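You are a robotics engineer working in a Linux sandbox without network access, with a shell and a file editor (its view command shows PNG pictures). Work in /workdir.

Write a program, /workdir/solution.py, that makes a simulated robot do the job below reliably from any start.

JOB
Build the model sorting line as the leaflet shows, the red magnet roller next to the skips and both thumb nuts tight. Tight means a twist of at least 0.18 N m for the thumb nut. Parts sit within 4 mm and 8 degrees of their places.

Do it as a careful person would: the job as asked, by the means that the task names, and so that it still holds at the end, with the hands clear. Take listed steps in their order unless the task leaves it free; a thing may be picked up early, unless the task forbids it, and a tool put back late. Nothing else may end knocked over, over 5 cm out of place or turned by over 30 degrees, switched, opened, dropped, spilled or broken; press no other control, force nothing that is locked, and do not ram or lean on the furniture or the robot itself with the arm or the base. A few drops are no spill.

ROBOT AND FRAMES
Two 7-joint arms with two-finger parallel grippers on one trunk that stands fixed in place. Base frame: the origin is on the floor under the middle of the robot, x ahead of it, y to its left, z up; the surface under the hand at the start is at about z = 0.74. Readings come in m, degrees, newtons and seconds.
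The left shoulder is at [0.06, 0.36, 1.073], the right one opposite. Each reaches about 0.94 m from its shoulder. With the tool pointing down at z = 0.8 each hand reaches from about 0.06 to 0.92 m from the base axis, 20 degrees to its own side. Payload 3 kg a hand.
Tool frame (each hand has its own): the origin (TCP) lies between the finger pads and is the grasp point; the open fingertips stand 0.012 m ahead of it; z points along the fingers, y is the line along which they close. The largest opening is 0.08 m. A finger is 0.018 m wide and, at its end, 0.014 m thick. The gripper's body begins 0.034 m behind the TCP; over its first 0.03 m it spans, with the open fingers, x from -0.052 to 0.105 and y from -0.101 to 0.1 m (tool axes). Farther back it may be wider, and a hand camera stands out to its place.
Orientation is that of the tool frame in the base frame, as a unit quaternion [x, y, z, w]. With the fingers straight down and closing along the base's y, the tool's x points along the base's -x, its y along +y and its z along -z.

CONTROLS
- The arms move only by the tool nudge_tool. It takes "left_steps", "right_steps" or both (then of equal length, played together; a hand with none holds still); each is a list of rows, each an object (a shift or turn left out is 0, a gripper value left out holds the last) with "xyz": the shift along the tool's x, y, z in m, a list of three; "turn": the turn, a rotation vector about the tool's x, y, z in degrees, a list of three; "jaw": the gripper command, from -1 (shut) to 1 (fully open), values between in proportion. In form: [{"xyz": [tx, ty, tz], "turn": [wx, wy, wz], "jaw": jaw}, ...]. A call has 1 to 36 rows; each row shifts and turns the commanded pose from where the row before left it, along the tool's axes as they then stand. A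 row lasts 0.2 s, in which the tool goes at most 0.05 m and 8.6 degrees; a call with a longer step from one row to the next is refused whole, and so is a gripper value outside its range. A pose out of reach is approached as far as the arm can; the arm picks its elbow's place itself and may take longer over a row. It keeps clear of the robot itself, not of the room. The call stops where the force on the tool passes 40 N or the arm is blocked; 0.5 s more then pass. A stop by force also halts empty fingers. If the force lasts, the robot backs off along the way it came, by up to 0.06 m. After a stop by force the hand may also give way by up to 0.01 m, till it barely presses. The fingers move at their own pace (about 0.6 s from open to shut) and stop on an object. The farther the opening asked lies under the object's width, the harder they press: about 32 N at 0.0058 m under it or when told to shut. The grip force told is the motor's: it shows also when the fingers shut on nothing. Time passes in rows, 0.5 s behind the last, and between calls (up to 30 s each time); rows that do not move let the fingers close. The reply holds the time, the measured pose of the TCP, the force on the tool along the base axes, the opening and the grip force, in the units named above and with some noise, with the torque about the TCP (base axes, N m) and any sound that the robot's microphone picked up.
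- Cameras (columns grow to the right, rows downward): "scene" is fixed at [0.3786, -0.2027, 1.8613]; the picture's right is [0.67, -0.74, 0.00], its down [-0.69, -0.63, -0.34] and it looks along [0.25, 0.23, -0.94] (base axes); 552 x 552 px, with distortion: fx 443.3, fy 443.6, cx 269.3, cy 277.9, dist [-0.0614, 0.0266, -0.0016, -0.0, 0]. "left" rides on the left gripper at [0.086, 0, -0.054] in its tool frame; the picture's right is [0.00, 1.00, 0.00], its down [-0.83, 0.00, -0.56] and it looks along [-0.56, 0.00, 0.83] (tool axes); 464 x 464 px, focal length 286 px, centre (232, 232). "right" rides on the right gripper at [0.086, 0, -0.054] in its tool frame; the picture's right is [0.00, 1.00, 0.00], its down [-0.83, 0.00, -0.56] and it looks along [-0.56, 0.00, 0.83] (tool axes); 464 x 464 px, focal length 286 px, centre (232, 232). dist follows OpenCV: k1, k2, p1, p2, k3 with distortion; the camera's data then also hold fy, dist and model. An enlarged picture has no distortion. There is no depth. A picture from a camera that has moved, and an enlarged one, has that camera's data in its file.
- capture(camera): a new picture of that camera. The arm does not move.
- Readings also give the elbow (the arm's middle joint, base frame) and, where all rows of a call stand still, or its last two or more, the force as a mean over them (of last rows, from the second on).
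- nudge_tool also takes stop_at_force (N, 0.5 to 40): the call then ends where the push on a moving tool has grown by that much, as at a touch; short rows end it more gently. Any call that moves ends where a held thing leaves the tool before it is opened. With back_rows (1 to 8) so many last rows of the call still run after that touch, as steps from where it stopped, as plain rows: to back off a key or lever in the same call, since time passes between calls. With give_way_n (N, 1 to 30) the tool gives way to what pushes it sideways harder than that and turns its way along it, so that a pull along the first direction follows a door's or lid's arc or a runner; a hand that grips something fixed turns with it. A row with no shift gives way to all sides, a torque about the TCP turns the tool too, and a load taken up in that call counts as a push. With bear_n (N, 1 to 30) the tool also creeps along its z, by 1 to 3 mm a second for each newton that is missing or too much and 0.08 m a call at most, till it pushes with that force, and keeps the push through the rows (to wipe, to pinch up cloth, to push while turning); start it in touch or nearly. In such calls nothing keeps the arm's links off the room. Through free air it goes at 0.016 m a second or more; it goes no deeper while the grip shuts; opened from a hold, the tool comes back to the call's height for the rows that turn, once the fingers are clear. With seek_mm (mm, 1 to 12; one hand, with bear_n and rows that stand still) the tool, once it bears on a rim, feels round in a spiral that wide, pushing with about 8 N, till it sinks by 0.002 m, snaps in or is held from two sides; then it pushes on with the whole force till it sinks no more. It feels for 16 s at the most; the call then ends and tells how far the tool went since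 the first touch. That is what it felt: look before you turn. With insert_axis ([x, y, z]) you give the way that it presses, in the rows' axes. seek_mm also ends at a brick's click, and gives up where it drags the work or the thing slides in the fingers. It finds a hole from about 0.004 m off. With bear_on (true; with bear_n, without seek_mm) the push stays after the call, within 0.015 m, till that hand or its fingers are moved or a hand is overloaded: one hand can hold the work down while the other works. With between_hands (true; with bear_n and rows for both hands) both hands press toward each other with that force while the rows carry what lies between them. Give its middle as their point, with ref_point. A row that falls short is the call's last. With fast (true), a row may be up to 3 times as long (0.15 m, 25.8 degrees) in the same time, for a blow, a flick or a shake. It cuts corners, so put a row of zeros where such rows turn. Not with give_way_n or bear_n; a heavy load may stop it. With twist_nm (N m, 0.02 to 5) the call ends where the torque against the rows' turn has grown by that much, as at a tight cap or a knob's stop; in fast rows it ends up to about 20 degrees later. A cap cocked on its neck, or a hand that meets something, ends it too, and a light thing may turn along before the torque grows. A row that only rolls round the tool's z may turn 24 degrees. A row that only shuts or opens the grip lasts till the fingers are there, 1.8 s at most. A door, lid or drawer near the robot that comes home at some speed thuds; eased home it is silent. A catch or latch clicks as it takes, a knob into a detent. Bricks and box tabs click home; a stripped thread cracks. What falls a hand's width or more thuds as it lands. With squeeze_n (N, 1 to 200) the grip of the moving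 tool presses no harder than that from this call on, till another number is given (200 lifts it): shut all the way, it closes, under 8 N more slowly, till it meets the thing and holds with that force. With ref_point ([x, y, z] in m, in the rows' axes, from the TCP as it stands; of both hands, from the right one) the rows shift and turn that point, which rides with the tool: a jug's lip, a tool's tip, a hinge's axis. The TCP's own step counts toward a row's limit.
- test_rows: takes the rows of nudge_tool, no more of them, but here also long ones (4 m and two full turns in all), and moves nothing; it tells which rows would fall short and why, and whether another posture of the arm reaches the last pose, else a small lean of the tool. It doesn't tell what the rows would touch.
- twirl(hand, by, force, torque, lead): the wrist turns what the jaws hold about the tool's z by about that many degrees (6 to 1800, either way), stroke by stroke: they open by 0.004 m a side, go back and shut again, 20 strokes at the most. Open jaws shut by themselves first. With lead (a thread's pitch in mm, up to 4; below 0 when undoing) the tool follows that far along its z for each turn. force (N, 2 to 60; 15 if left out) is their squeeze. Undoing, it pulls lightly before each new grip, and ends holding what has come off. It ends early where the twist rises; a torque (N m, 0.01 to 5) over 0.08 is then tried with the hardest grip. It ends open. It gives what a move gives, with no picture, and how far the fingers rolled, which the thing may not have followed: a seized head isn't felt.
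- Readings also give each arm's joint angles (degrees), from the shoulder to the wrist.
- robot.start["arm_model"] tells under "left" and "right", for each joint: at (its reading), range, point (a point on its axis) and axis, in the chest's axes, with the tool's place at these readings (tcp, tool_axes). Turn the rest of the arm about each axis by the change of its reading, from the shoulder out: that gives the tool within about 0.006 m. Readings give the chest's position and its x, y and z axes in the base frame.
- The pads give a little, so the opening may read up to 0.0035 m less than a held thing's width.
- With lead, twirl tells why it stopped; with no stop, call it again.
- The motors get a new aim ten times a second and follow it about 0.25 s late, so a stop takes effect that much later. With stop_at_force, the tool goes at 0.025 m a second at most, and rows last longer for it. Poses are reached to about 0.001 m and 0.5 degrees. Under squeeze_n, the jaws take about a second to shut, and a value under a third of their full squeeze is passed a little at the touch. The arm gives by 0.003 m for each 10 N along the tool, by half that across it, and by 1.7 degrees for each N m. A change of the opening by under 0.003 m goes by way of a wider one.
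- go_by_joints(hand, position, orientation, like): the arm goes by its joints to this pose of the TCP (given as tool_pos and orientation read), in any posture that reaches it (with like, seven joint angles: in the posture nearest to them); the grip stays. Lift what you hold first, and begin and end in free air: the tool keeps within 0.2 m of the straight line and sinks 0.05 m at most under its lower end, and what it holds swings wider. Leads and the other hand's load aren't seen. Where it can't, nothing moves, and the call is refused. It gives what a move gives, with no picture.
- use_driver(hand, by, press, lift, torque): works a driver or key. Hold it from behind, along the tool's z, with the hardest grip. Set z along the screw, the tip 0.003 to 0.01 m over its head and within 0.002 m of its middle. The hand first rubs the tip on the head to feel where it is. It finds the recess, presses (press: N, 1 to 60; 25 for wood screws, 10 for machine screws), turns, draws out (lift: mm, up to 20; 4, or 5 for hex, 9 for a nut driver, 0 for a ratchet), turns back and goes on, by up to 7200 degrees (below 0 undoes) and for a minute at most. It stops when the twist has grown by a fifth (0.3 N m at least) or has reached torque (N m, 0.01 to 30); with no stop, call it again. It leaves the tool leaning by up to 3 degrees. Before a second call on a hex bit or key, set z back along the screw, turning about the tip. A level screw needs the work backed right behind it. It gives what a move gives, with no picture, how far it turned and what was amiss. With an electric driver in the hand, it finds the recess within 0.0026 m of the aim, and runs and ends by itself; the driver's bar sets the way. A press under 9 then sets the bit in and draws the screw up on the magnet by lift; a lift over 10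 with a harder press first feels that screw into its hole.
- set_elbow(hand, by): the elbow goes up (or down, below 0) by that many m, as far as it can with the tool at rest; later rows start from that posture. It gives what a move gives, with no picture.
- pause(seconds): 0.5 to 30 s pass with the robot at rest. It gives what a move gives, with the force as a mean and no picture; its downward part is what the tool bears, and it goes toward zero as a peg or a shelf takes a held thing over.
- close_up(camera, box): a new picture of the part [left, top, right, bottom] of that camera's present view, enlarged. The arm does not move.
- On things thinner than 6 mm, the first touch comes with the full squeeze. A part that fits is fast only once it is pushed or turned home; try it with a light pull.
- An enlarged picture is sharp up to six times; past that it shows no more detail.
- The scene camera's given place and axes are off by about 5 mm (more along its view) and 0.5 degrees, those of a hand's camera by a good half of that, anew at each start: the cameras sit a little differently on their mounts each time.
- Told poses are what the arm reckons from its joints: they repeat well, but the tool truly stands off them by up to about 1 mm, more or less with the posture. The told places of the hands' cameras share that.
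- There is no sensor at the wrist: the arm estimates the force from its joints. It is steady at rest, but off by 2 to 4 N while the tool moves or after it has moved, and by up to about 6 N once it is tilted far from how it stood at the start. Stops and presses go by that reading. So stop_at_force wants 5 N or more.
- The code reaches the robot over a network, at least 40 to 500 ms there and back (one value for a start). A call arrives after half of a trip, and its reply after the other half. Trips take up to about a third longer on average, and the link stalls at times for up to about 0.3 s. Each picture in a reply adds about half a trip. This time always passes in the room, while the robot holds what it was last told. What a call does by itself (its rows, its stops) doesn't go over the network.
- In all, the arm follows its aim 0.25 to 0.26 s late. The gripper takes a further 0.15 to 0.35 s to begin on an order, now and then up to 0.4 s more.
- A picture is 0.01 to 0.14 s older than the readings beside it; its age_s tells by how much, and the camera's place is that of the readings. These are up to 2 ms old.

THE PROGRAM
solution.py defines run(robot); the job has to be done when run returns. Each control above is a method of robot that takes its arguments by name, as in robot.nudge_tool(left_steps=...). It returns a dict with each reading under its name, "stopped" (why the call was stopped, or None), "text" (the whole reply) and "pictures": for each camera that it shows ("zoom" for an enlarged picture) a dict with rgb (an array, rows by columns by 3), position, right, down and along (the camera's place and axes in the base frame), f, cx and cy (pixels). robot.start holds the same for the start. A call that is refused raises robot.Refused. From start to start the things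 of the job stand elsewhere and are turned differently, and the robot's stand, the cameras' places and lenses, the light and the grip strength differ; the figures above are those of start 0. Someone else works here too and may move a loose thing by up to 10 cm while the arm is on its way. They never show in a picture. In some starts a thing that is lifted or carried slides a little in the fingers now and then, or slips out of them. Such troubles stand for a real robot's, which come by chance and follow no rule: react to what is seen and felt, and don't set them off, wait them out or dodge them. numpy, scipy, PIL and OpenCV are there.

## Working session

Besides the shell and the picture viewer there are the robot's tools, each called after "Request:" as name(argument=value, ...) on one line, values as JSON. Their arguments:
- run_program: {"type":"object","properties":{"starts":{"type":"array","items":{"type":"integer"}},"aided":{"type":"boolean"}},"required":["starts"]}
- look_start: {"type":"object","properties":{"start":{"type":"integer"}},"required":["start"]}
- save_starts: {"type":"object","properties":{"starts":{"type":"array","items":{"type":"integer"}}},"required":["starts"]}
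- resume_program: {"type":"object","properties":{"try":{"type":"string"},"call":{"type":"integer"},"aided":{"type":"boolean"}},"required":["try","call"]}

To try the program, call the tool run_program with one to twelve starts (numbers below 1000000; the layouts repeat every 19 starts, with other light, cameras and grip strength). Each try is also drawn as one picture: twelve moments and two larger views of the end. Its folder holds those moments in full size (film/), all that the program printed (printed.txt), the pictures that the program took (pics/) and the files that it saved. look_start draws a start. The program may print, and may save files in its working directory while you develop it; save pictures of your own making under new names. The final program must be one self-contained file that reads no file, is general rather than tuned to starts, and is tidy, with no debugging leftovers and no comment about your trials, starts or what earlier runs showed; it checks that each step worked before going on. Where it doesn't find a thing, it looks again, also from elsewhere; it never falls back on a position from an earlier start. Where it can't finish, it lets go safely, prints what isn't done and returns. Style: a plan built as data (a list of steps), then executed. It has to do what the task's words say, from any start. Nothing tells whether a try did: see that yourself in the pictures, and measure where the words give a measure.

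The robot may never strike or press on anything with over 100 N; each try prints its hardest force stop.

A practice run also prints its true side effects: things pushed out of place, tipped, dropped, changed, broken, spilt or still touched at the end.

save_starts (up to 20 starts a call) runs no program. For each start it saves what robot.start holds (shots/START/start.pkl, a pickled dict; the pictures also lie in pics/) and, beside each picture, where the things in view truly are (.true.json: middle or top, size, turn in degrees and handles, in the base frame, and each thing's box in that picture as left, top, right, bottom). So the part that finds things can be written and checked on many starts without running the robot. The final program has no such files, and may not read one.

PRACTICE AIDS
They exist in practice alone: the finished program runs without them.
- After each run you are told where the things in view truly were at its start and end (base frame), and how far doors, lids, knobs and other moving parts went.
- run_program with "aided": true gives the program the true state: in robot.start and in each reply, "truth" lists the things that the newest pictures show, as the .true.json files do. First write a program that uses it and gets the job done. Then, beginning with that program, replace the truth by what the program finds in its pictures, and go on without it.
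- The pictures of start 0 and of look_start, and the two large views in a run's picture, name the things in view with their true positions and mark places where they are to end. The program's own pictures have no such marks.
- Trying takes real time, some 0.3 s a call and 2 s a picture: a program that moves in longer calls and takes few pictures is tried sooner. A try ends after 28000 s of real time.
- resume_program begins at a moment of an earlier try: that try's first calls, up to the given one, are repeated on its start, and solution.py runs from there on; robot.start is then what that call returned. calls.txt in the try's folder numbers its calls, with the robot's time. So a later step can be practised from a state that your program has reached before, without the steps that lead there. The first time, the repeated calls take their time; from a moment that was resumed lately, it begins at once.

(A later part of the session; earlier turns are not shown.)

View /workdir/runs/025_start75/film.png

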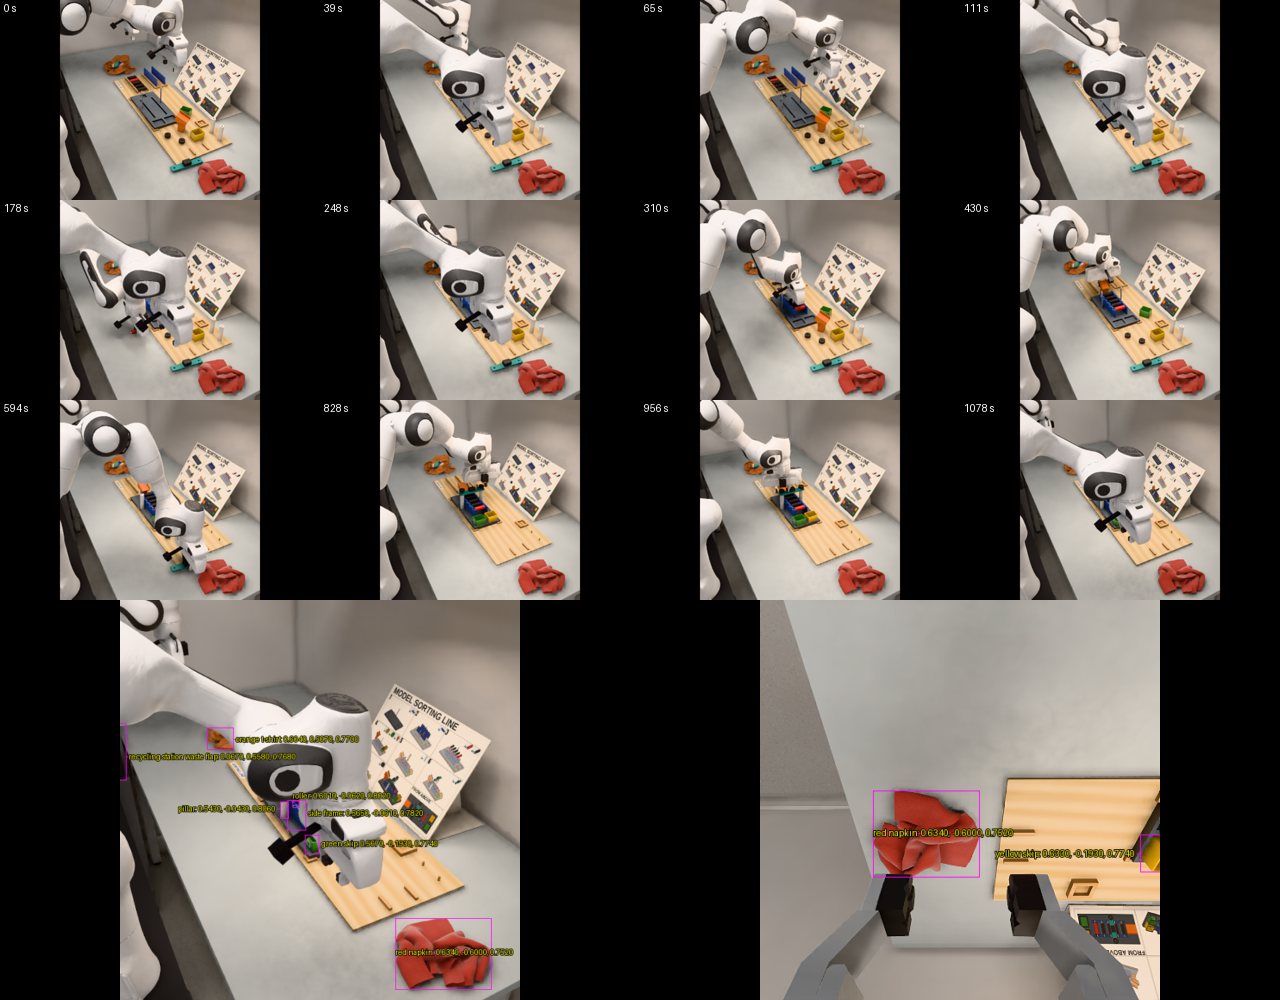

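```bash
cd /workdir && ls && wc -l src/*.py dev/*.py && cat mk.sh && cat src/00_head.py src/10_geometry.py
```

```text
__pycache__
dev
mk.sh
pics
runs
shots
solution.py
src
start0
work
    18 src/00_head.py
   235 src/10_geometry.py
   222 src/20_shapes.py
   280 src/30_vision.py
   254 src/40_arm.py
   238 src/50_bench.py
   203 src/60_planner.py
   400 src/70_job.py
    93 dev/ba.py
     8 dev/ba1.py
    26 dev/ba2.py
    18 dev/ba3.py
    21 dev/ba4.py
    14 dev/ba5.py
    20 dev/col.py
    39 dev/dv.py
   216 dev/e1.py
   174 dev/e2.py
    21 dev/e3.py
     4 dev/ed.py
   132 dev/hooks.py
     9 dev/hv.py
    18 dev/m0.py
     7 dev/mj.py
    18 dev/mkdata.py
    17 dev/mkstates.py
    14 dev/mont.py
    30 dev/ortho.py
    13 dev/r_data.py
     4 dev/r_survey.py
     9 dev/r_x.py
    10 dev/t_a.py
    15 dev/t_b2.py
    18 dev/t_base.py
    33 dev/t_cal2.py
    17 dev/t_calib.py
    48 dev/t_cov.py
    17 dev/t_dbg.py
    40 dev/t_det.py
    10 dev/t_gain.py
    12 dev/t_gain2.py
    35 dev/t_job.py
    23 dev/t_plan.py
    20 dev/t_re.py
    23 dev/t_scan.py
    13 dev/t_show.py
    15 dev/t_x.py
    41 dev/x1.py
    63 dev/xlib.py
  3228 total
#!/bin/bash
# mk.sh [extra dev files]: builds solution.py with hooks; "mk.sh final" builds it without
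cd /workdir
if [ "$1" = final ]; then cat src/[0-9]*.py > solution.py; else cat src/[0-9]*.py dev/hooks.py "$@" > solution.py; fi
python3 -m py_compile solution.py
"""Builds the model sorting line.

Each part is found by fitting its shape to the hand cameras' pictures, taken with a grasp that
suits both where it lies and where it goes, measured again in the fingers, and set into its
place under a force limit. The order of work is the leaflet's, listed in PLAN.
"""

import contextlib
import copy
import functools
import itertools
from typing import NamedTuple

import cv2
import numpy as np
from scipy.spatial import ConvexHull
from scipy.spatial.transform import Rotation

# ---------------------------------------------------------------------------
# Geometry
# ---------------------------------------------------------------------------

MM = 0.001
X, Y, Z = np.eye(3)


def pose(position=(0, 0, 0), rotation=None):
    """A rigid motion as a 4 x 4 matrix."""
    result = np.eye(4)
    result[:3, 3] = position
    if rotation is not None:
        result[:3, :3] = rotation
    return result


def shift(x=0.0, y=0.0, z=0.0):
    """A translation given in mm."""
    return pose(np.array([x, y, z]) * MM)


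def turn(axis, degrees):
    return pose(rotation=Rotation.from_rotvec(unit(axis) * np.radians(degrees)).as_matrix())


def inverse(motion):
    return pose(-motion[:3, :3].T @ motion[:3, 3], motion[:3, :3].T)


def moved(motion, points):
    return np.asarray(points) @ motion[:3, :3].T + motion[:3, 3]


def from_twist(twist):
    return pose(twist[:3], Rotation.from_rotvec(twist[3:]).as_matrix())


def to_twist(motion):
    return np.r_[motion[:3, 3], Rotation.from_matrix(motion[:3, :3]).as_rotvec()]


def unit(vectors):
    vectors = np.asarray(vectors, float)
    return vectors / np.maximum(np.linalg.norm(vectors, axis=-1, keepdims=True), 1e-12)


def angle_between(a, b):
    return float(np.degrees(np.arccos(np.clip(unit(a) @ unit(b), -1, 1))))


def gap(a, b):
    """Distance (m) and turn (degrees) between two poses."""
    twist = to_twist(inverse(a) @ b)
    return float(np.linalg.norm(twist[:3])), float(np.degrees(np.linalg.norm(twist[3:])))


def turned_about(motion, rotation, centre=None):
    """The pose after a base-frame rotation about a point, by default its own origin."""
    centre = motion[:3, 3] if centre is None else centre
    return pose(centre) @ rotation @ pose(-centre) @ motion


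def aligning(a, b):
    """The smallest rotation that takes direction a to direction b."""
    axis = np.cross(a, b)
    if np.linalg.norm(axis) < 1e-9:
        axis = np.cross(a, X if abs(unit(a)[0]) < 0.9 else Y)
    return turn(axis, angle_between(a, b))


def lifted(motion, mm):
    return shift(z=mm) @ motion


def wrapped(degrees):
    return (degrees + 180) % 360 - 180


def ramp(values, zero, one):
    return np.clip((values - zero) / (one - zero), 0, 1)


def firmness(mm, degrees, frame=np.eye(4)):
    """The inverse covariance of a pose that may be off so far along and about the axes of a frame on it."""
    back = inverse(frame)
    carry = np.kron(np.eye(2), back[:3, :3])
    carry[:3, 3:] = np.cross(back[:3, 3], back[:3, :3].T).T
    carry /= np.r_[np.broadcast_to(mm, 3) * MM, np.radians(np.broadcast_to(degrees, 3))][:, None]
    return carry.T @ carry


class Solid:
    """A convex piece of a thing, made from corner points given in mm."""

    def __init__(self, corners, paint=None):
        corners = np.asarray(corners, float) * MM
        hull = ConvexHull(corners)
        self.paint = paint
        self.corners = corners[hull.vertices]
        self.planes = hull.equations[np.unique(hull.equations.round(5), axis=0, return_index=True)[1]]
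        self.triangles = corners[hull.simplices]
        self.edges = []
        for face, neighbours in enumerate(hull.neighbors):
            for opposite, other in enumerate(neighbours):
                normals = hull.equations[[face, other], :3]
                if other > face and normals[0] @ normals[1] < 0.99999:
                    self.edges.append((*corners[np.delete(hull.simplices[face], opposite)], *normals))

    def blocks(self, eye, points):
        """Which of the straight lines from the eye to the points pass through the solid."""
        near = self.planes[:, :3] @ eye + self.planes[:, 3]
        far = points @ self.planes[:, :3].T + self.planes[:, 3]
        with np.errstate(divide="ignore", invalid="ignore"):
            crossing = near / (near - far)
        enter = np.where(near > 0, np.where(far < 0, crossing, 2), 0).max(axis=1)
        leave = np.where((near <= 0) & (far > 0), crossing, 1).min(axis=1)
        return enter < leave

    def skin(self):
        """Points that cover the surface."""
        patches, spacing = [], 3 * MM
        for triangle in self.triangles:
            sides = np.linalg.norm(triangle - np.roll(triangle, 1, axis=0), axis=1)
            a, b, apex = np.roll(triangle, 1 - sides.argmin(), axis=0)
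            for level in np.linspace(0, 1, int(sides.max() / spacing) + 2):
                across = np.linspace(0, 1, int(sides.min() * level / spacing) + 2)[:, None]
                patches.append(apex + level * (a + across * (b - a) - apex))
        points = np.vstack([self.corners] + patches)
        return points[np.unique(np.round(points / (0.7 * spacing)).astype(int), axis=0, return_index=True)[1]]


def box(xs, ys, zs, paint=None, radius=0.0):
    """A box between the given limits, its edges rounded by the radius."""
    ball = unit([d for d in itertools.product((0, 0.4, 1), repeat=3) if max(d) == 1]) if radius else np.zeros((1, 3))
    corners = []
    for sides in itertools.product((0, 1), repeat=3):
        outward = np.array(sides) * 2 - 1
        corner = np.array([sorted(limits)[side] for limits, side in zip((xs, ys, zs), sides)])
        corners.append(corner + (ball - 1) * outward * radius)
    return Solid(np.vstack(corners), paint)


def extruded(outline, axis, limits, paint=None):
    """A convex outline in the two other axes, drawn out along one axis."""
    return Solid([np.insert(np.array(point, float), axis, limit) for point in outline for limit in limits], paint)


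def circle(radius, centre=(0, 0), sides=32):
    angles = np.arange(sides) * 2 * np.pi / sides
    return np.c_[np.cos(angles), np.sin(angles)] * radius + centre


def rectangle(xs, ys):
    return np.array([(xs[0], ys[0]), (xs[1], ys[0]), (xs[1], ys[1]), (xs[0], ys[1])], float)


def lathed(profile, axis=2, centre=(0, 0), paint=None, sides=32):
    """A convex body of revolution from (radius, height) pairs."""
    return Solid([np.insert(point, axis, height) for radius, height in profile
                  for point in circle(radius, centre, sides)], paint)


class Shape:
    """A thing's solids, and sample points on the edges that a camera can find.

    Outline samples lie between two faces of a painted solid. Rim samples lie round an
    opening (outline, height, facing up or down) whose inside looks darker than its face.
    Steps are edges (two ends, two normals) behind which the same paint lies in shade.
    A hollow thing has a body of its own, which the fingers have to keep clear of.
    """

    def __init__(self, solids, openings=(), body=None, steps=(), spacing=1.5 * MM):
        self.solids, self.body, self.steps = solids, body or solids, steps
        self.corners = np.vstack([solid.corners for solid in solids])
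        self.centre = (self.corners.min(axis=0) + self.corners.max(axis=0)) / 2
        self.radius = np.linalg.norm(self.corners - self.centre, axis=1).max()
        edges = [(*edge, solid.paint) for solid in solids if solid.paint for edge in solid.edges]
        edges += [(*edge, "step") for edge in steps]
        for outline, height, facing in openings:
            points = np.c_[outline, np.full(len(outline), height)] * MM
            for a, b in zip(points, np.roll(points, -1, axis=0)):
                edges.append((a, b, Z * facing, unit(np.cross(b - a, Z)), "rim"))
        rows, paints = [], []
        for a, b, first, second, paint in edges:
            length = np.linalg.norm(b - a)
            count = max(1, round(length / spacing))
            for fraction in (np.arange(count) + 0.5) / count:
                rows.append(np.r_[a + fraction * (b - a), (b - a) / length, first, second, length / count])
                paints.append(paint)
        rows = np.array(rows).reshape(-1, 13)
        self.points, self.tangents, self.first, self.second = np.split(rows[:, :12], 4, axis=1)
        self.lengths, self.paints = rows[:, 12], np.array(paints)

    def blocks(self, eye, points, paint=None):
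        hit = np.zeros(len(points), bool)
        rays = points - eye
        along = np.clip((self.centre - eye) @ rays.T / (rays * rays).sum(axis=1), 0, 1)
        close = np.linalg.norm(eye + along[:, None] * rays - self.centre, axis=1) < self.radius
        if close.any():
            for solid in self.solids:
                if paint is None or solid.paint == paint:
                    hit[close] |= solid.blocks(eye, points[close])
        return hit


class Obstacles:
    """Placed shapes that a moving one is to keep clear of."""

    def __init__(self, items):
        solids = [(solid, place) for shape, place in items for solid in shape.body]
        self.planes = [solid.planes @ inverse(place) for solid, place in solids]
        corners = [moved(place, solid.corners) for solid, place in solids]
        self.low = np.array([points.min(axis=0) for points in corners]).reshape(-1, 3)
        self.high = np.array([points.max(axis=0) for points in corners]).reshape(-1, 3)

    def clearance(self, items, enough):
        """The least gap (m) to the placed shapes, counted up to enough."""
        least = enough
        for solid, place in ((solid, place) for shape, place in items for solid in shape.body):
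            corners = moved(place, solid.corners)
            near = (self.low < corners.max(axis=0) + least) & (self.high > corners.min(axis=0) - least)
            near = np.flatnonzero(near.all(axis=1))
            skin = moved(place, solid.skin) if len(near) else None
            for index in near:
                points = skin[((skin > self.low[index] - least) & (skin < self.high[index] + least)).all(axis=1)]
                if len(points):
                    planes = self.planes[index]
                    least = min(least, (points @ planes[:, :3].T + planes[:, 3]).max(axis=1).min())
                if least <= 0:
                    return 0.0
        return least
```

```bash
cd /workdir && cat src/70_job.py | head -420
```

```text
# ---------------------------------------------------------------------------
# The job
# ---------------------------------------------------------------------------

class Step(NamedTuple):
    stage: int  # the leaflet's number
    action: str  # a method of Job
    kind: Kind
    where: str
    seat: np.ndarray  # the pose that the part is to have in the base's frame
    depth: float  # how far (mm) it goes down from where it meets its holder


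NOTCH_SEAT = NOTCH_FLOOR - RECESS + 2.8
NUT_SEAT, THREAD, PITCH = PILLAR_TOP + BRIDGE_TOP, 6.2, 1.0
TIGHT, CHECKED = 0.3, 0.22  # N m, the twist that a nut is given and the one that it has to bear afterward
ENDS = (("far", 1), ("near", -1))
PLAN = [
    *(Step(2, "fit", FRAME, f"in the {end} slot", shift(side * SLOT_X, SLOT_Y, -RECESS), RECESS) for end, side in ENDS),
    *(Step(3, "fit", kind, f"in notch {k + 1} from the skips", shift(0, SLOT_Y + (k - 2) * NOTCH_PITCH, NOTCH_SEAT),
           FRAME_TOP - NOTCH_FLOOR) for k, kind in enumerate([MAGNET_ROLLER] + 4 * [ROLLER])),
    Step(4, "fit", YELLOW_SKIP, "in the far pocket", shift(SKIP_X, SKIP_Y, -RECESS), RECESS),
    Step(4, "fit", GREEN_SKIP, "in the near pocket", shift(-SKIP_X, SKIP_Y, -RECESS), RECESS),
    Step(4, "fit", CHUTE, "in the square pocket", shift(0, CHUTE_Y, -RECESS), RECESS),
    *(Step(5, "fit", PILLAR, f"over the {end} stud", shift(side * STUD_X, STUD_Y, 0), STUD_TOP) for end, side in ENDS),
    Step(6, "fit", BRIDGE, "on the pillars", shift(0, STUD_Y, PILLAR_TOP), STUD_TOP - PILLAR_TOP),
    *(Step(7, "fit", NUT, f"on the {end} stud", shift(side * STUD_X, STUD_Y, NUT_SEAT + THREAD),
           STUD_TOP - NUT_SEAT - THREAD) for end, side in ENDS),
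    *(Step(7, "tighten", NUT, f"on the {end} stud", shift(side * STUD_X, STUD_Y, NUT_SEAT), THREAD) for end, side in ENDS),
]

FIRST_LOOKS = [(0.63, 0.0), (0.55, 0.0), (0.63, 0.15), (0.63, -0.15), (0.5, 0.25), (0.5, -0.25)]
SURVEY_SPOTS = [(70, 290), (40, -270), (150, -340), (140, -90), (-100, -300), (20, -450), (140, 130), (-130, 0),
                (-100, 300), (20, 480), (0, 0), (230, -300), (-250, -200), (-250, 200)]
SURVEY_ANGLES = [(12, 0), (8, 70), (8, -70), (-12, 0)]
AWKWARD = 4.0  # the cost of a move from which on it pays to make room for it
TRIES = 10


class Impasse(Exception):
    """The job cannot be finished."""


class Job:
    def __init__(self, robot):
        self.arms = [Arm(robot, "right"), Arm(robot, "left")]
        self.bench, self.level = Bench(), 0.748
        self.todo, self.not_found = list(PLAN), 0
        self.setbacks, self.tried = [], []  # those of the present step, and the grasps tried in it

    def arm_for(self, point):
        return self.arms[int(point[1] > self.bench.base[1, 3] + 0.05)]

    def other(self, arm):
        return self.arms[arm is self.arms[0]]

    def holder(self):
        return next((arm for arm in self.arms if arm.held), None)

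    # -- getting about --------------------------------------------------------

    def go(self, arm, goal, opening=None, within=4):
        bench = self.bench.under(self.other(arm).bulk())
        arm.move(free_way(bench, arm, goal, max(arm.opening, opening or 0)), within, opening=opening)

    def travel(self, arm, goal, opening=None, within=4):
        self.park(self.other(arm))
        self.go(arm, goal, opening, within)

    def park(self, arm):
        rest = pose((0.42, arm.side * 0.53, self.level + 0.26)) @ DOWN
        if gap(arm.tool, rest)[0] > 0.03:
            self.go(arm, rest, within=10)

    def face(self, arm, point, distance, pitch, yaw):
        """Points an open hand's camera at a point, more aslant if it is far off; says if that could be done."""
        for slant in (0, 12, 24, 36):
            tool = viewpoint(point, distance, pitch - slant, yaw)
            crowded = Obstacles(self.bench.standing()).clearance(gripper(tool, WIDEST), 25 * MM) < 25 * MM
            if arm.strain(tool) < 1 and not crowded:
                with contextlib.suppress(Setback):
                    self.travel(arm, tool, WIDEST, within=10)
                    return True
        return False

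    # -- finding things -------------------------------------------------------

    def get_bearings(self):
        """Finds the base with each camera, calibrates the camera on it, and makes the arms agree on it."""
        first, second = self.arms
        if not self.find_base(first):
            raise Impasse("the base was not found")
        base = self.bench.base
        if not self.find_base(second):
            raise Impasse("the second camera did not find the base")
        second.offset = base[:3, 3] - self.bench.base[:3, 3]
        second.call("pause", seconds=0.5)
        self.bench.base = self.bench.first_base = base

    def find_base(self, arm):
        """Looks for the base from one spot after another, and says whether it was found."""
        bench, mount = self.bench, arm.mount
        for spot in ([] if bench.base is None else [bench.base[:2, 3]]) + FIRST_LOOKS:
            for _ in range(2):
                view = self.face(arm, (*spot, self.level), 0.31, 8, 0) and arm.look(balance=True)
                rough = bench.find_base(view, self.level) if view else None
                if rough is None:
                    break
                if np.linalg.norm(rough[:2, 3] - spot) < 0.075:
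                    fit = arm.calibrate(view, rough)
                    if fit.support > 0.83:
                        bench.base = bench.first_base = fit.place
                        self.level = moved(fit.place, Z * BOARD_TOP * MM)[2]
                        return True
                    arm.mount = mount
                spot = rough[:2, 3]
        return False

    def survey(self, kinds, angles):
        """Looks from one spot after another, first where a part was last, until none of the kinds is lacking."""
        bench = self.bench
        for pitch, yaw in angles:
            last = [thing.middle for thing in bench.loose if thing.doubted and thing.kind in kinds]
            for point in last + [moved(bench.base, np.array([x, y, 0]) * MM) for x, y in SURVEY_SPOTS]:
                if not any(bench.lacking(kind) for kind in kinds):
                    return
                arm = self.arm_for(point)
                if self.face(arm, np.r_[point[:2], self.level + 0.015], 0.3, pitch, yaw):
                    bench.scan(arm)

    def look_closer(self, thing):
        arm = self.arm_for(thing.middle)
        if thing in self.bench.loose and any(self.face(arm, thing.middle, distance, 0, 0) for distance in (0.2, 0.26)):
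            self.bench.examine(arm, thing)

    def take_stock(self, kind):
        """Looks for all that has gone missing, and at length for a kind of which none is at hand."""
        bench = self.bench
        for thing in [thing for thing in bench.loose if thing.doubted]:
            self.look_closer(thing)
        if sum(map(bench.lacking, KIT)) > self.not_found:
            self.survey(KIT, SURVEY_ANGLES[:1])
        for angle in SURVEY_ANGLES[::-1]:
            if not bench.at_hand(kind):
                self.survey([kind], [angle])
        bench.loose = [thing for thing in bench.loose if not thing.doubted]
        self.not_found = sum(map(bench.lacking, KIT))
        if not bench.at_hand(kind):
            raise Impasse(f"no {kind.name} is to be found")

    # -- taking ---------------------------------------------------------------

    def choose(self, step):
        """The move that serves a step best. Where another part hinders it, that one is dealt with first."""
        bench, seat = self.bench, self.bench.base @ step.seat
        in_way = bench.in_way(step.kind, seat)
        things = [thing for thing in in_way if thing.kind is step.kind][:1] or bench.at_hand(step.kind)
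        for thing in in_way:
            if thing not in things:
                self.make_room(thing, step)
                raise Setback(f"the {thing.kind.name} lies where the {step.kind.name} goes")
        move = best_move(self.arms, bench, things, seat, self.tried)
        if move is None or move.cost > AWKWARD:
            spots = [seat[:3, 3]] + [thing.middle for thing in things]
            near = {np.linalg.norm(other.middle - spots, axis=1).min(): other for other in bench.loose if other not in things}
            for other in (near[distance] for distance in sorted(near) if distance < 0.16):
                easier = best_move(self.arms, bench.without(other), things, seat, self.tried)
                if easier and (move is None or easier.cost < move.cost - 2) and self.make_room(other, step):
                    raise Setback(f"the {other.kind.name} was in the way")
        for thing in things:
            move = move or self.roundabout(thing, seat)
        if move is None:
            for thing in things:
                self.look_closer(thing)
            raise Setback(f"no {step.kind.name} can be taken")
        return move

    def roundabout(self, thing, seat):
        """A move after which a part can be put down upright, or else be handed over, or at least be turned; or None."""
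        bench, kind = self.bench.without(thing), thing.kind
        moves = ways_to_take(self.arms, self.bench, thing, self.tried)
        grasps = {self.other(arm): grasps_for(bench, arm, kind, seat) for arm in self.arms}
        sequels = (lambda arm, held: spare_stance(bench, arm, held, [Z], margin=3),
                   lambda arm, held: best_handover(bench, arm, self.other(arm), held, grasps[arm]),
                   lambda arm, held: spare_stance(bench, arm, held, kind.rests, margin=3))
        return next((move for sequel in sequels for move in moves if sequel(move.arm, Held(kind, move.grasp))), None)

    def make_room(self, thing, step):
        """Puts a part's own step first, if that belongs to the same stage, or the part aside; says if either can be."""
        for other in self.todo:
            if other.kind is thing.kind is not step.kind and other.stage == step.stage and len(self.setbacks) < 3:
                self.todo.insert(0, self.todo.pop(self.todo.index(other)))
                return True
        for move in ways_to_take(self.arms, self.bench, thing, self.tried):
            if spare_stance(self.bench, move.arm, Held(thing.kind, move.grasp), [Z, thing.place[2, :3]], margin=3):
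                self.take(move)
                return self.put_down(move.arm)
        return False

    def take(self, move):
        (arm, thing, grasp, _), bench, kind = move, self.bench, move.thing.kind
        self.tried.append(grasp)
        for looks in range(4):
            stance = Site(bench, kind, thing.place, thing, margin=2).stance(arm, grasp)
            if stance is None:
                raise Setback(f"there is no room to take the {kind.name}")
            distance, angle = gap(arm.tool, way_out(stance.tool)[1])
            if looks and distance < 12 * MM and angle < 12:
                break
            self.travel(arm, way_out(stance.tool)[1], stance.opening)
            if not bench.examine(arm, thing):
                raise Setback(f"the {kind.name} is not where it was")
        else:
            raise Setback(f"the {kind.name} is seen in a new place at each look")
        arm.grip(stance.tool, stance.opening, grasp.width)
        bench.loose.remove(thing)
        arm.held = Held(kind, grasp)
        arm.glide([lifted(arm.tool, mm) for mm in (3, 7, 12, 20, 35, 50)])
        arm.measure_held(arm.look(), bench.in_sight())

    def put_down(self, arm, upright=False):
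        """Sets the held part down where there is room, as nearly upright as it can be; says whether it did."""
        kind, ((_, place),) = arm.held.kind, arm.load()
        stance = spare_stance(self.bench, arm, arm.held, [Z] if upright else [*kind.rests, place[2, :3]], margin=1)
        if stance:
            self.travel(arm, lifted(stance.tool, 20))
            arm.glide([lifted(stance.tool, -8)], step=3, stop_at_force=6)
            self.release(arm, stance.opening)
        return stance is not None

    def release(self, arm, opening):
        kind, ((_, place),) = arm.held.kind, arm.load()
        self.bench.loose.append(Thing(kind, place, doubted=True))
        arm.let_go(opening)

    def hand_over(self, giver, seat):
        """Passes the held part to the other hand, so that it can go into the seat; says whether it did."""
        bench, taker, kind = self.bench, self.other(giver), giver.held.kind
        plan = best_handover(bench, giver, taker, giver.held, grasps_for(bench, taker, kind, seat))
        if plan:
            self.travel(giver, plan.place @ giver.held.grasp.tool)
            giver.measure_held(giver.look(), [])
            (shape, place), = giver.load()
            self.go(taker, way_out(place @ plan.grasp.tool)[1], plan.taker_opening)
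            close = taker.close_up(taker.look(), moved(place, shape.corners))
            fit = fit_shape(shape, place, [close], firmness(2, 1, pose(shape.centre)), gripper(giver.tool, giver.opening))
            place = fit.place if fit.support > WELL_SEEN else place
            taker.grip(place @ plan.grasp.tool, plan.taker_opening, plan.grasp.width)
            taker.held = Held(kind, plan.grasp)
            giver.let_go(plan.giver_opening)
        return plan is not None

    # -- setting in -----------------------------------------------------------

    def seating(self, arm, step, swing=180):
        """The stance that seats the held part. Where there is none, the part has to be gripped anew."""
        (kind, grasp), seat = arm.held, self.bench.base @ step.seat
        stance = None if grasp.makeshift else Site(self.bench, kind, seat, margin=1).stance(arm, grasp, swing=swing)
        if stance is None:
            if not self.put_down(arm, upright=True) and not self.hand_over(arm, seat):
                self.put_down(arm)
            raise Setback(f"the {kind.name} could not go in as it was held")
        return stance

    def aim(self, arm, step):
        """Brings the part over its holder, measures both in one view, and returns the stance that seats it."""
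        bench, astray = self.bench, "the base was not where it had been"
        self.travel(arm, lifted(self.seating(arm, step).tool, step.depth + 22))
        view = arm.look()
        arm.measure_held(view, bench.in_sight())
        holder = moved(bench.base @ lifted(step.seat, step.depth), step.kind.shape.corners * (1, 1, 0))
        if not bench.refit_base([view, arm.close_up(view, holder)], arm.load()) and astray not in self.setbacks:
            self.find_base(self.other(arm))
            raise Setback(astray)
        return self.seating(arm, step, swing=20)

    def lower(self, arm, step, stance):
        """Lowers the part into its holder, feeling for the way in where it is blocked."""
        def above_seat():
            (_, place), = arm.load()
            return (place[2, 3] - self.bench.base[2, 3] - step.seat[2, 3]) / MM

        def target(height):
            """The seating pose at a height, shifted so that the part's foot is right in spite of the wrist's lag."""
            lag = (arm.tool[:3, :3] - stance.tool[:3, :3]) @ moved(inverse(stance.tool), stance.place[:3, 3])
            return pose(-lag * (1, 1, 0) / 2) @ lifted(stance.tool, height)

        arm.move([lifted(stance.tool, step.depth + 9)], step=10)
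        arm.move([target(step.depth + 3)], within=1, step=3)
        for height, pace in [(step.depth - 7, 2), (6, 5)] * (step.depth > 15) + [(-1.5, 2)]:
            if above_seat() < height + 1:
                continue
            blocked = arm.glide([target(height)], step=pace, stop_at_force=8)
            for search in ({}, {"seek_mm": 3}, {}):
                if blocked and above_seat() > max(height, 0) + 2.2:
                    arm.press(8, **search)
            if above_seat() > max(height, 0) + 2.2:
                arm.glide([lifted(arm.tool, step.depth + 12 - above_seat())], step=5)
                raise Setback(f"the {step.kind.name} does not go in")

    def confirm(self, arm, step, thing):
        """Checks by eye that the part stays in its seat with the hand clear."""
        bench, kind, place = self.bench, step.kind, thing.place
        starts = [kind.nearest_twin(place, bench.base @ step.seat), place, lifted(place, 4)]
        fit = bench.sight(arm.look(), kind, starts, thing)
        thing.place, thing.doubted = fit.place, fit.support < WELL_SEEN
        if not bench.adopt(kind, step.seat):
            raise Setback(f"the {kind.name} is not seen {step.where}")

    # -- the plan's actions ---------------------------------------------------

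    def fit(self, step):
        bench, arm = self.bench, self.holder()
        if arm and (arm.held.kind is not step.kind or len(self.setbacks) % 4 == 3):
            self.put_down(arm)
        if self.holder() is None:
            self.take_stock(step.kind)
            if bench.adopt(step.kind, step.seat):
                return
            self.take(self.choose(step))
        arm = self.holder()
        stance = self.aim(arm, step)
        self.lower(arm, step, stance)
        self.release(arm, stance.opening)
        self.confirm(arm, step, bench.loose[-1])

    def tighten(self, step):
        """Runs a nut down its stud, and checks that it ends on the bridge and bears the twist."""
        def height():
            seat = bench.base @ step.seat
            starts = [lifted(seat, mm) @ turn(Z, yaw) for mm in (0, THREAD / 2, THREAD) for yaw in (0, 15)]
            fit = bench.without(nut).sight(arm.look(), NUT, starts)
            if fit.support < WELL_SEEN:
                raise Setback(f"the {NUT.name} is not seen {step.where}")
            return float(np.clip((fit.place[2, 3] - seat[2, 3]) / MM, 0, THREAD))

        def grip_at(mm):
            tools = lifted(bench.base @ step.seat, mm) @ NUT.twins @ grasp.tool
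            return min(tools, key=lambda tool: abs(arm.posture(tool)[1]))

        bench, arm = self.bench, self.arms[len(self.setbacks) // 2 % 2]
        grasp = min(NUT.grasps, key=lambda grasp: grasp.cost)
        opening = grasp.width + 11 * MM
        nut = min(bench.built, key=lambda part: gap(part.seat, step.seat)[0])
        self.travel(arm, way_out(grip_at(THREAD))[1], opening)
        bench.refit_base([arm.look()])
        above = height()
        arm.grip(grip_at(above), opening, grasp.width)
        try:
            tight = arm.screw(above + 1.5, PITCH, TIGHT, CHECKED)
        finally:
            arm.let_go(opening)
        if height() > 2 or not tight:
            raise Setback(f"the {NUT.name} {step.where} is not tight")
        nut.seat = step.seat

    # -- running the plan -----------------------------------------------------

    def work(self):
        """Does the steps in turn, trying again after a setback."""
        while self.todo:
            step = self.todo[0]
            try:
                getattr(self, step.action)(step)
                self.todo, self.setbacks, self.tried = self.todo[1:], [], []
            except Setback as setback:
                print(f"Setback: {setback}")
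                self.setbacks.append(str(setback))
                self.note_losses()
                if len(self.setbacks) >= TRIES:
                    raise Impasse(setback) from setback

    def note_losses(self):
        """Expects a part that left the fingers on the ground below."""
        for arm in self.arms:
            if arm.lost:
                (kind, place), arm.lost = arm.lost, None
                spot = self.bench.floor_under(moved(place, kind.shape.centre))
                self.bench.loose.append(Thing(kind, kind.resting(pose(rotation=place[:3, :3]), spot), doubted=True))

    def finish(self):
        """Puts down what is still held, and takes the hands away."""
        for arm in sorted(self.arms, key=lambda arm: arm.held is None):
            with contextlib.suppress(Setback):
                if arm.held:
                    self.put_down(arm)
                self.park(arm)


def run(robot):
    job = Job(robot)
    try:
        job.get_bearings()
        job.work()
    except (Impasse, Setback) as reason:
        print(f"Stopped: {reason}")
    finally:
        job.finish()
    for step in job.todo:
        print(f"Not done: {step.action} the {step.kind.name} {step.where}")
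```

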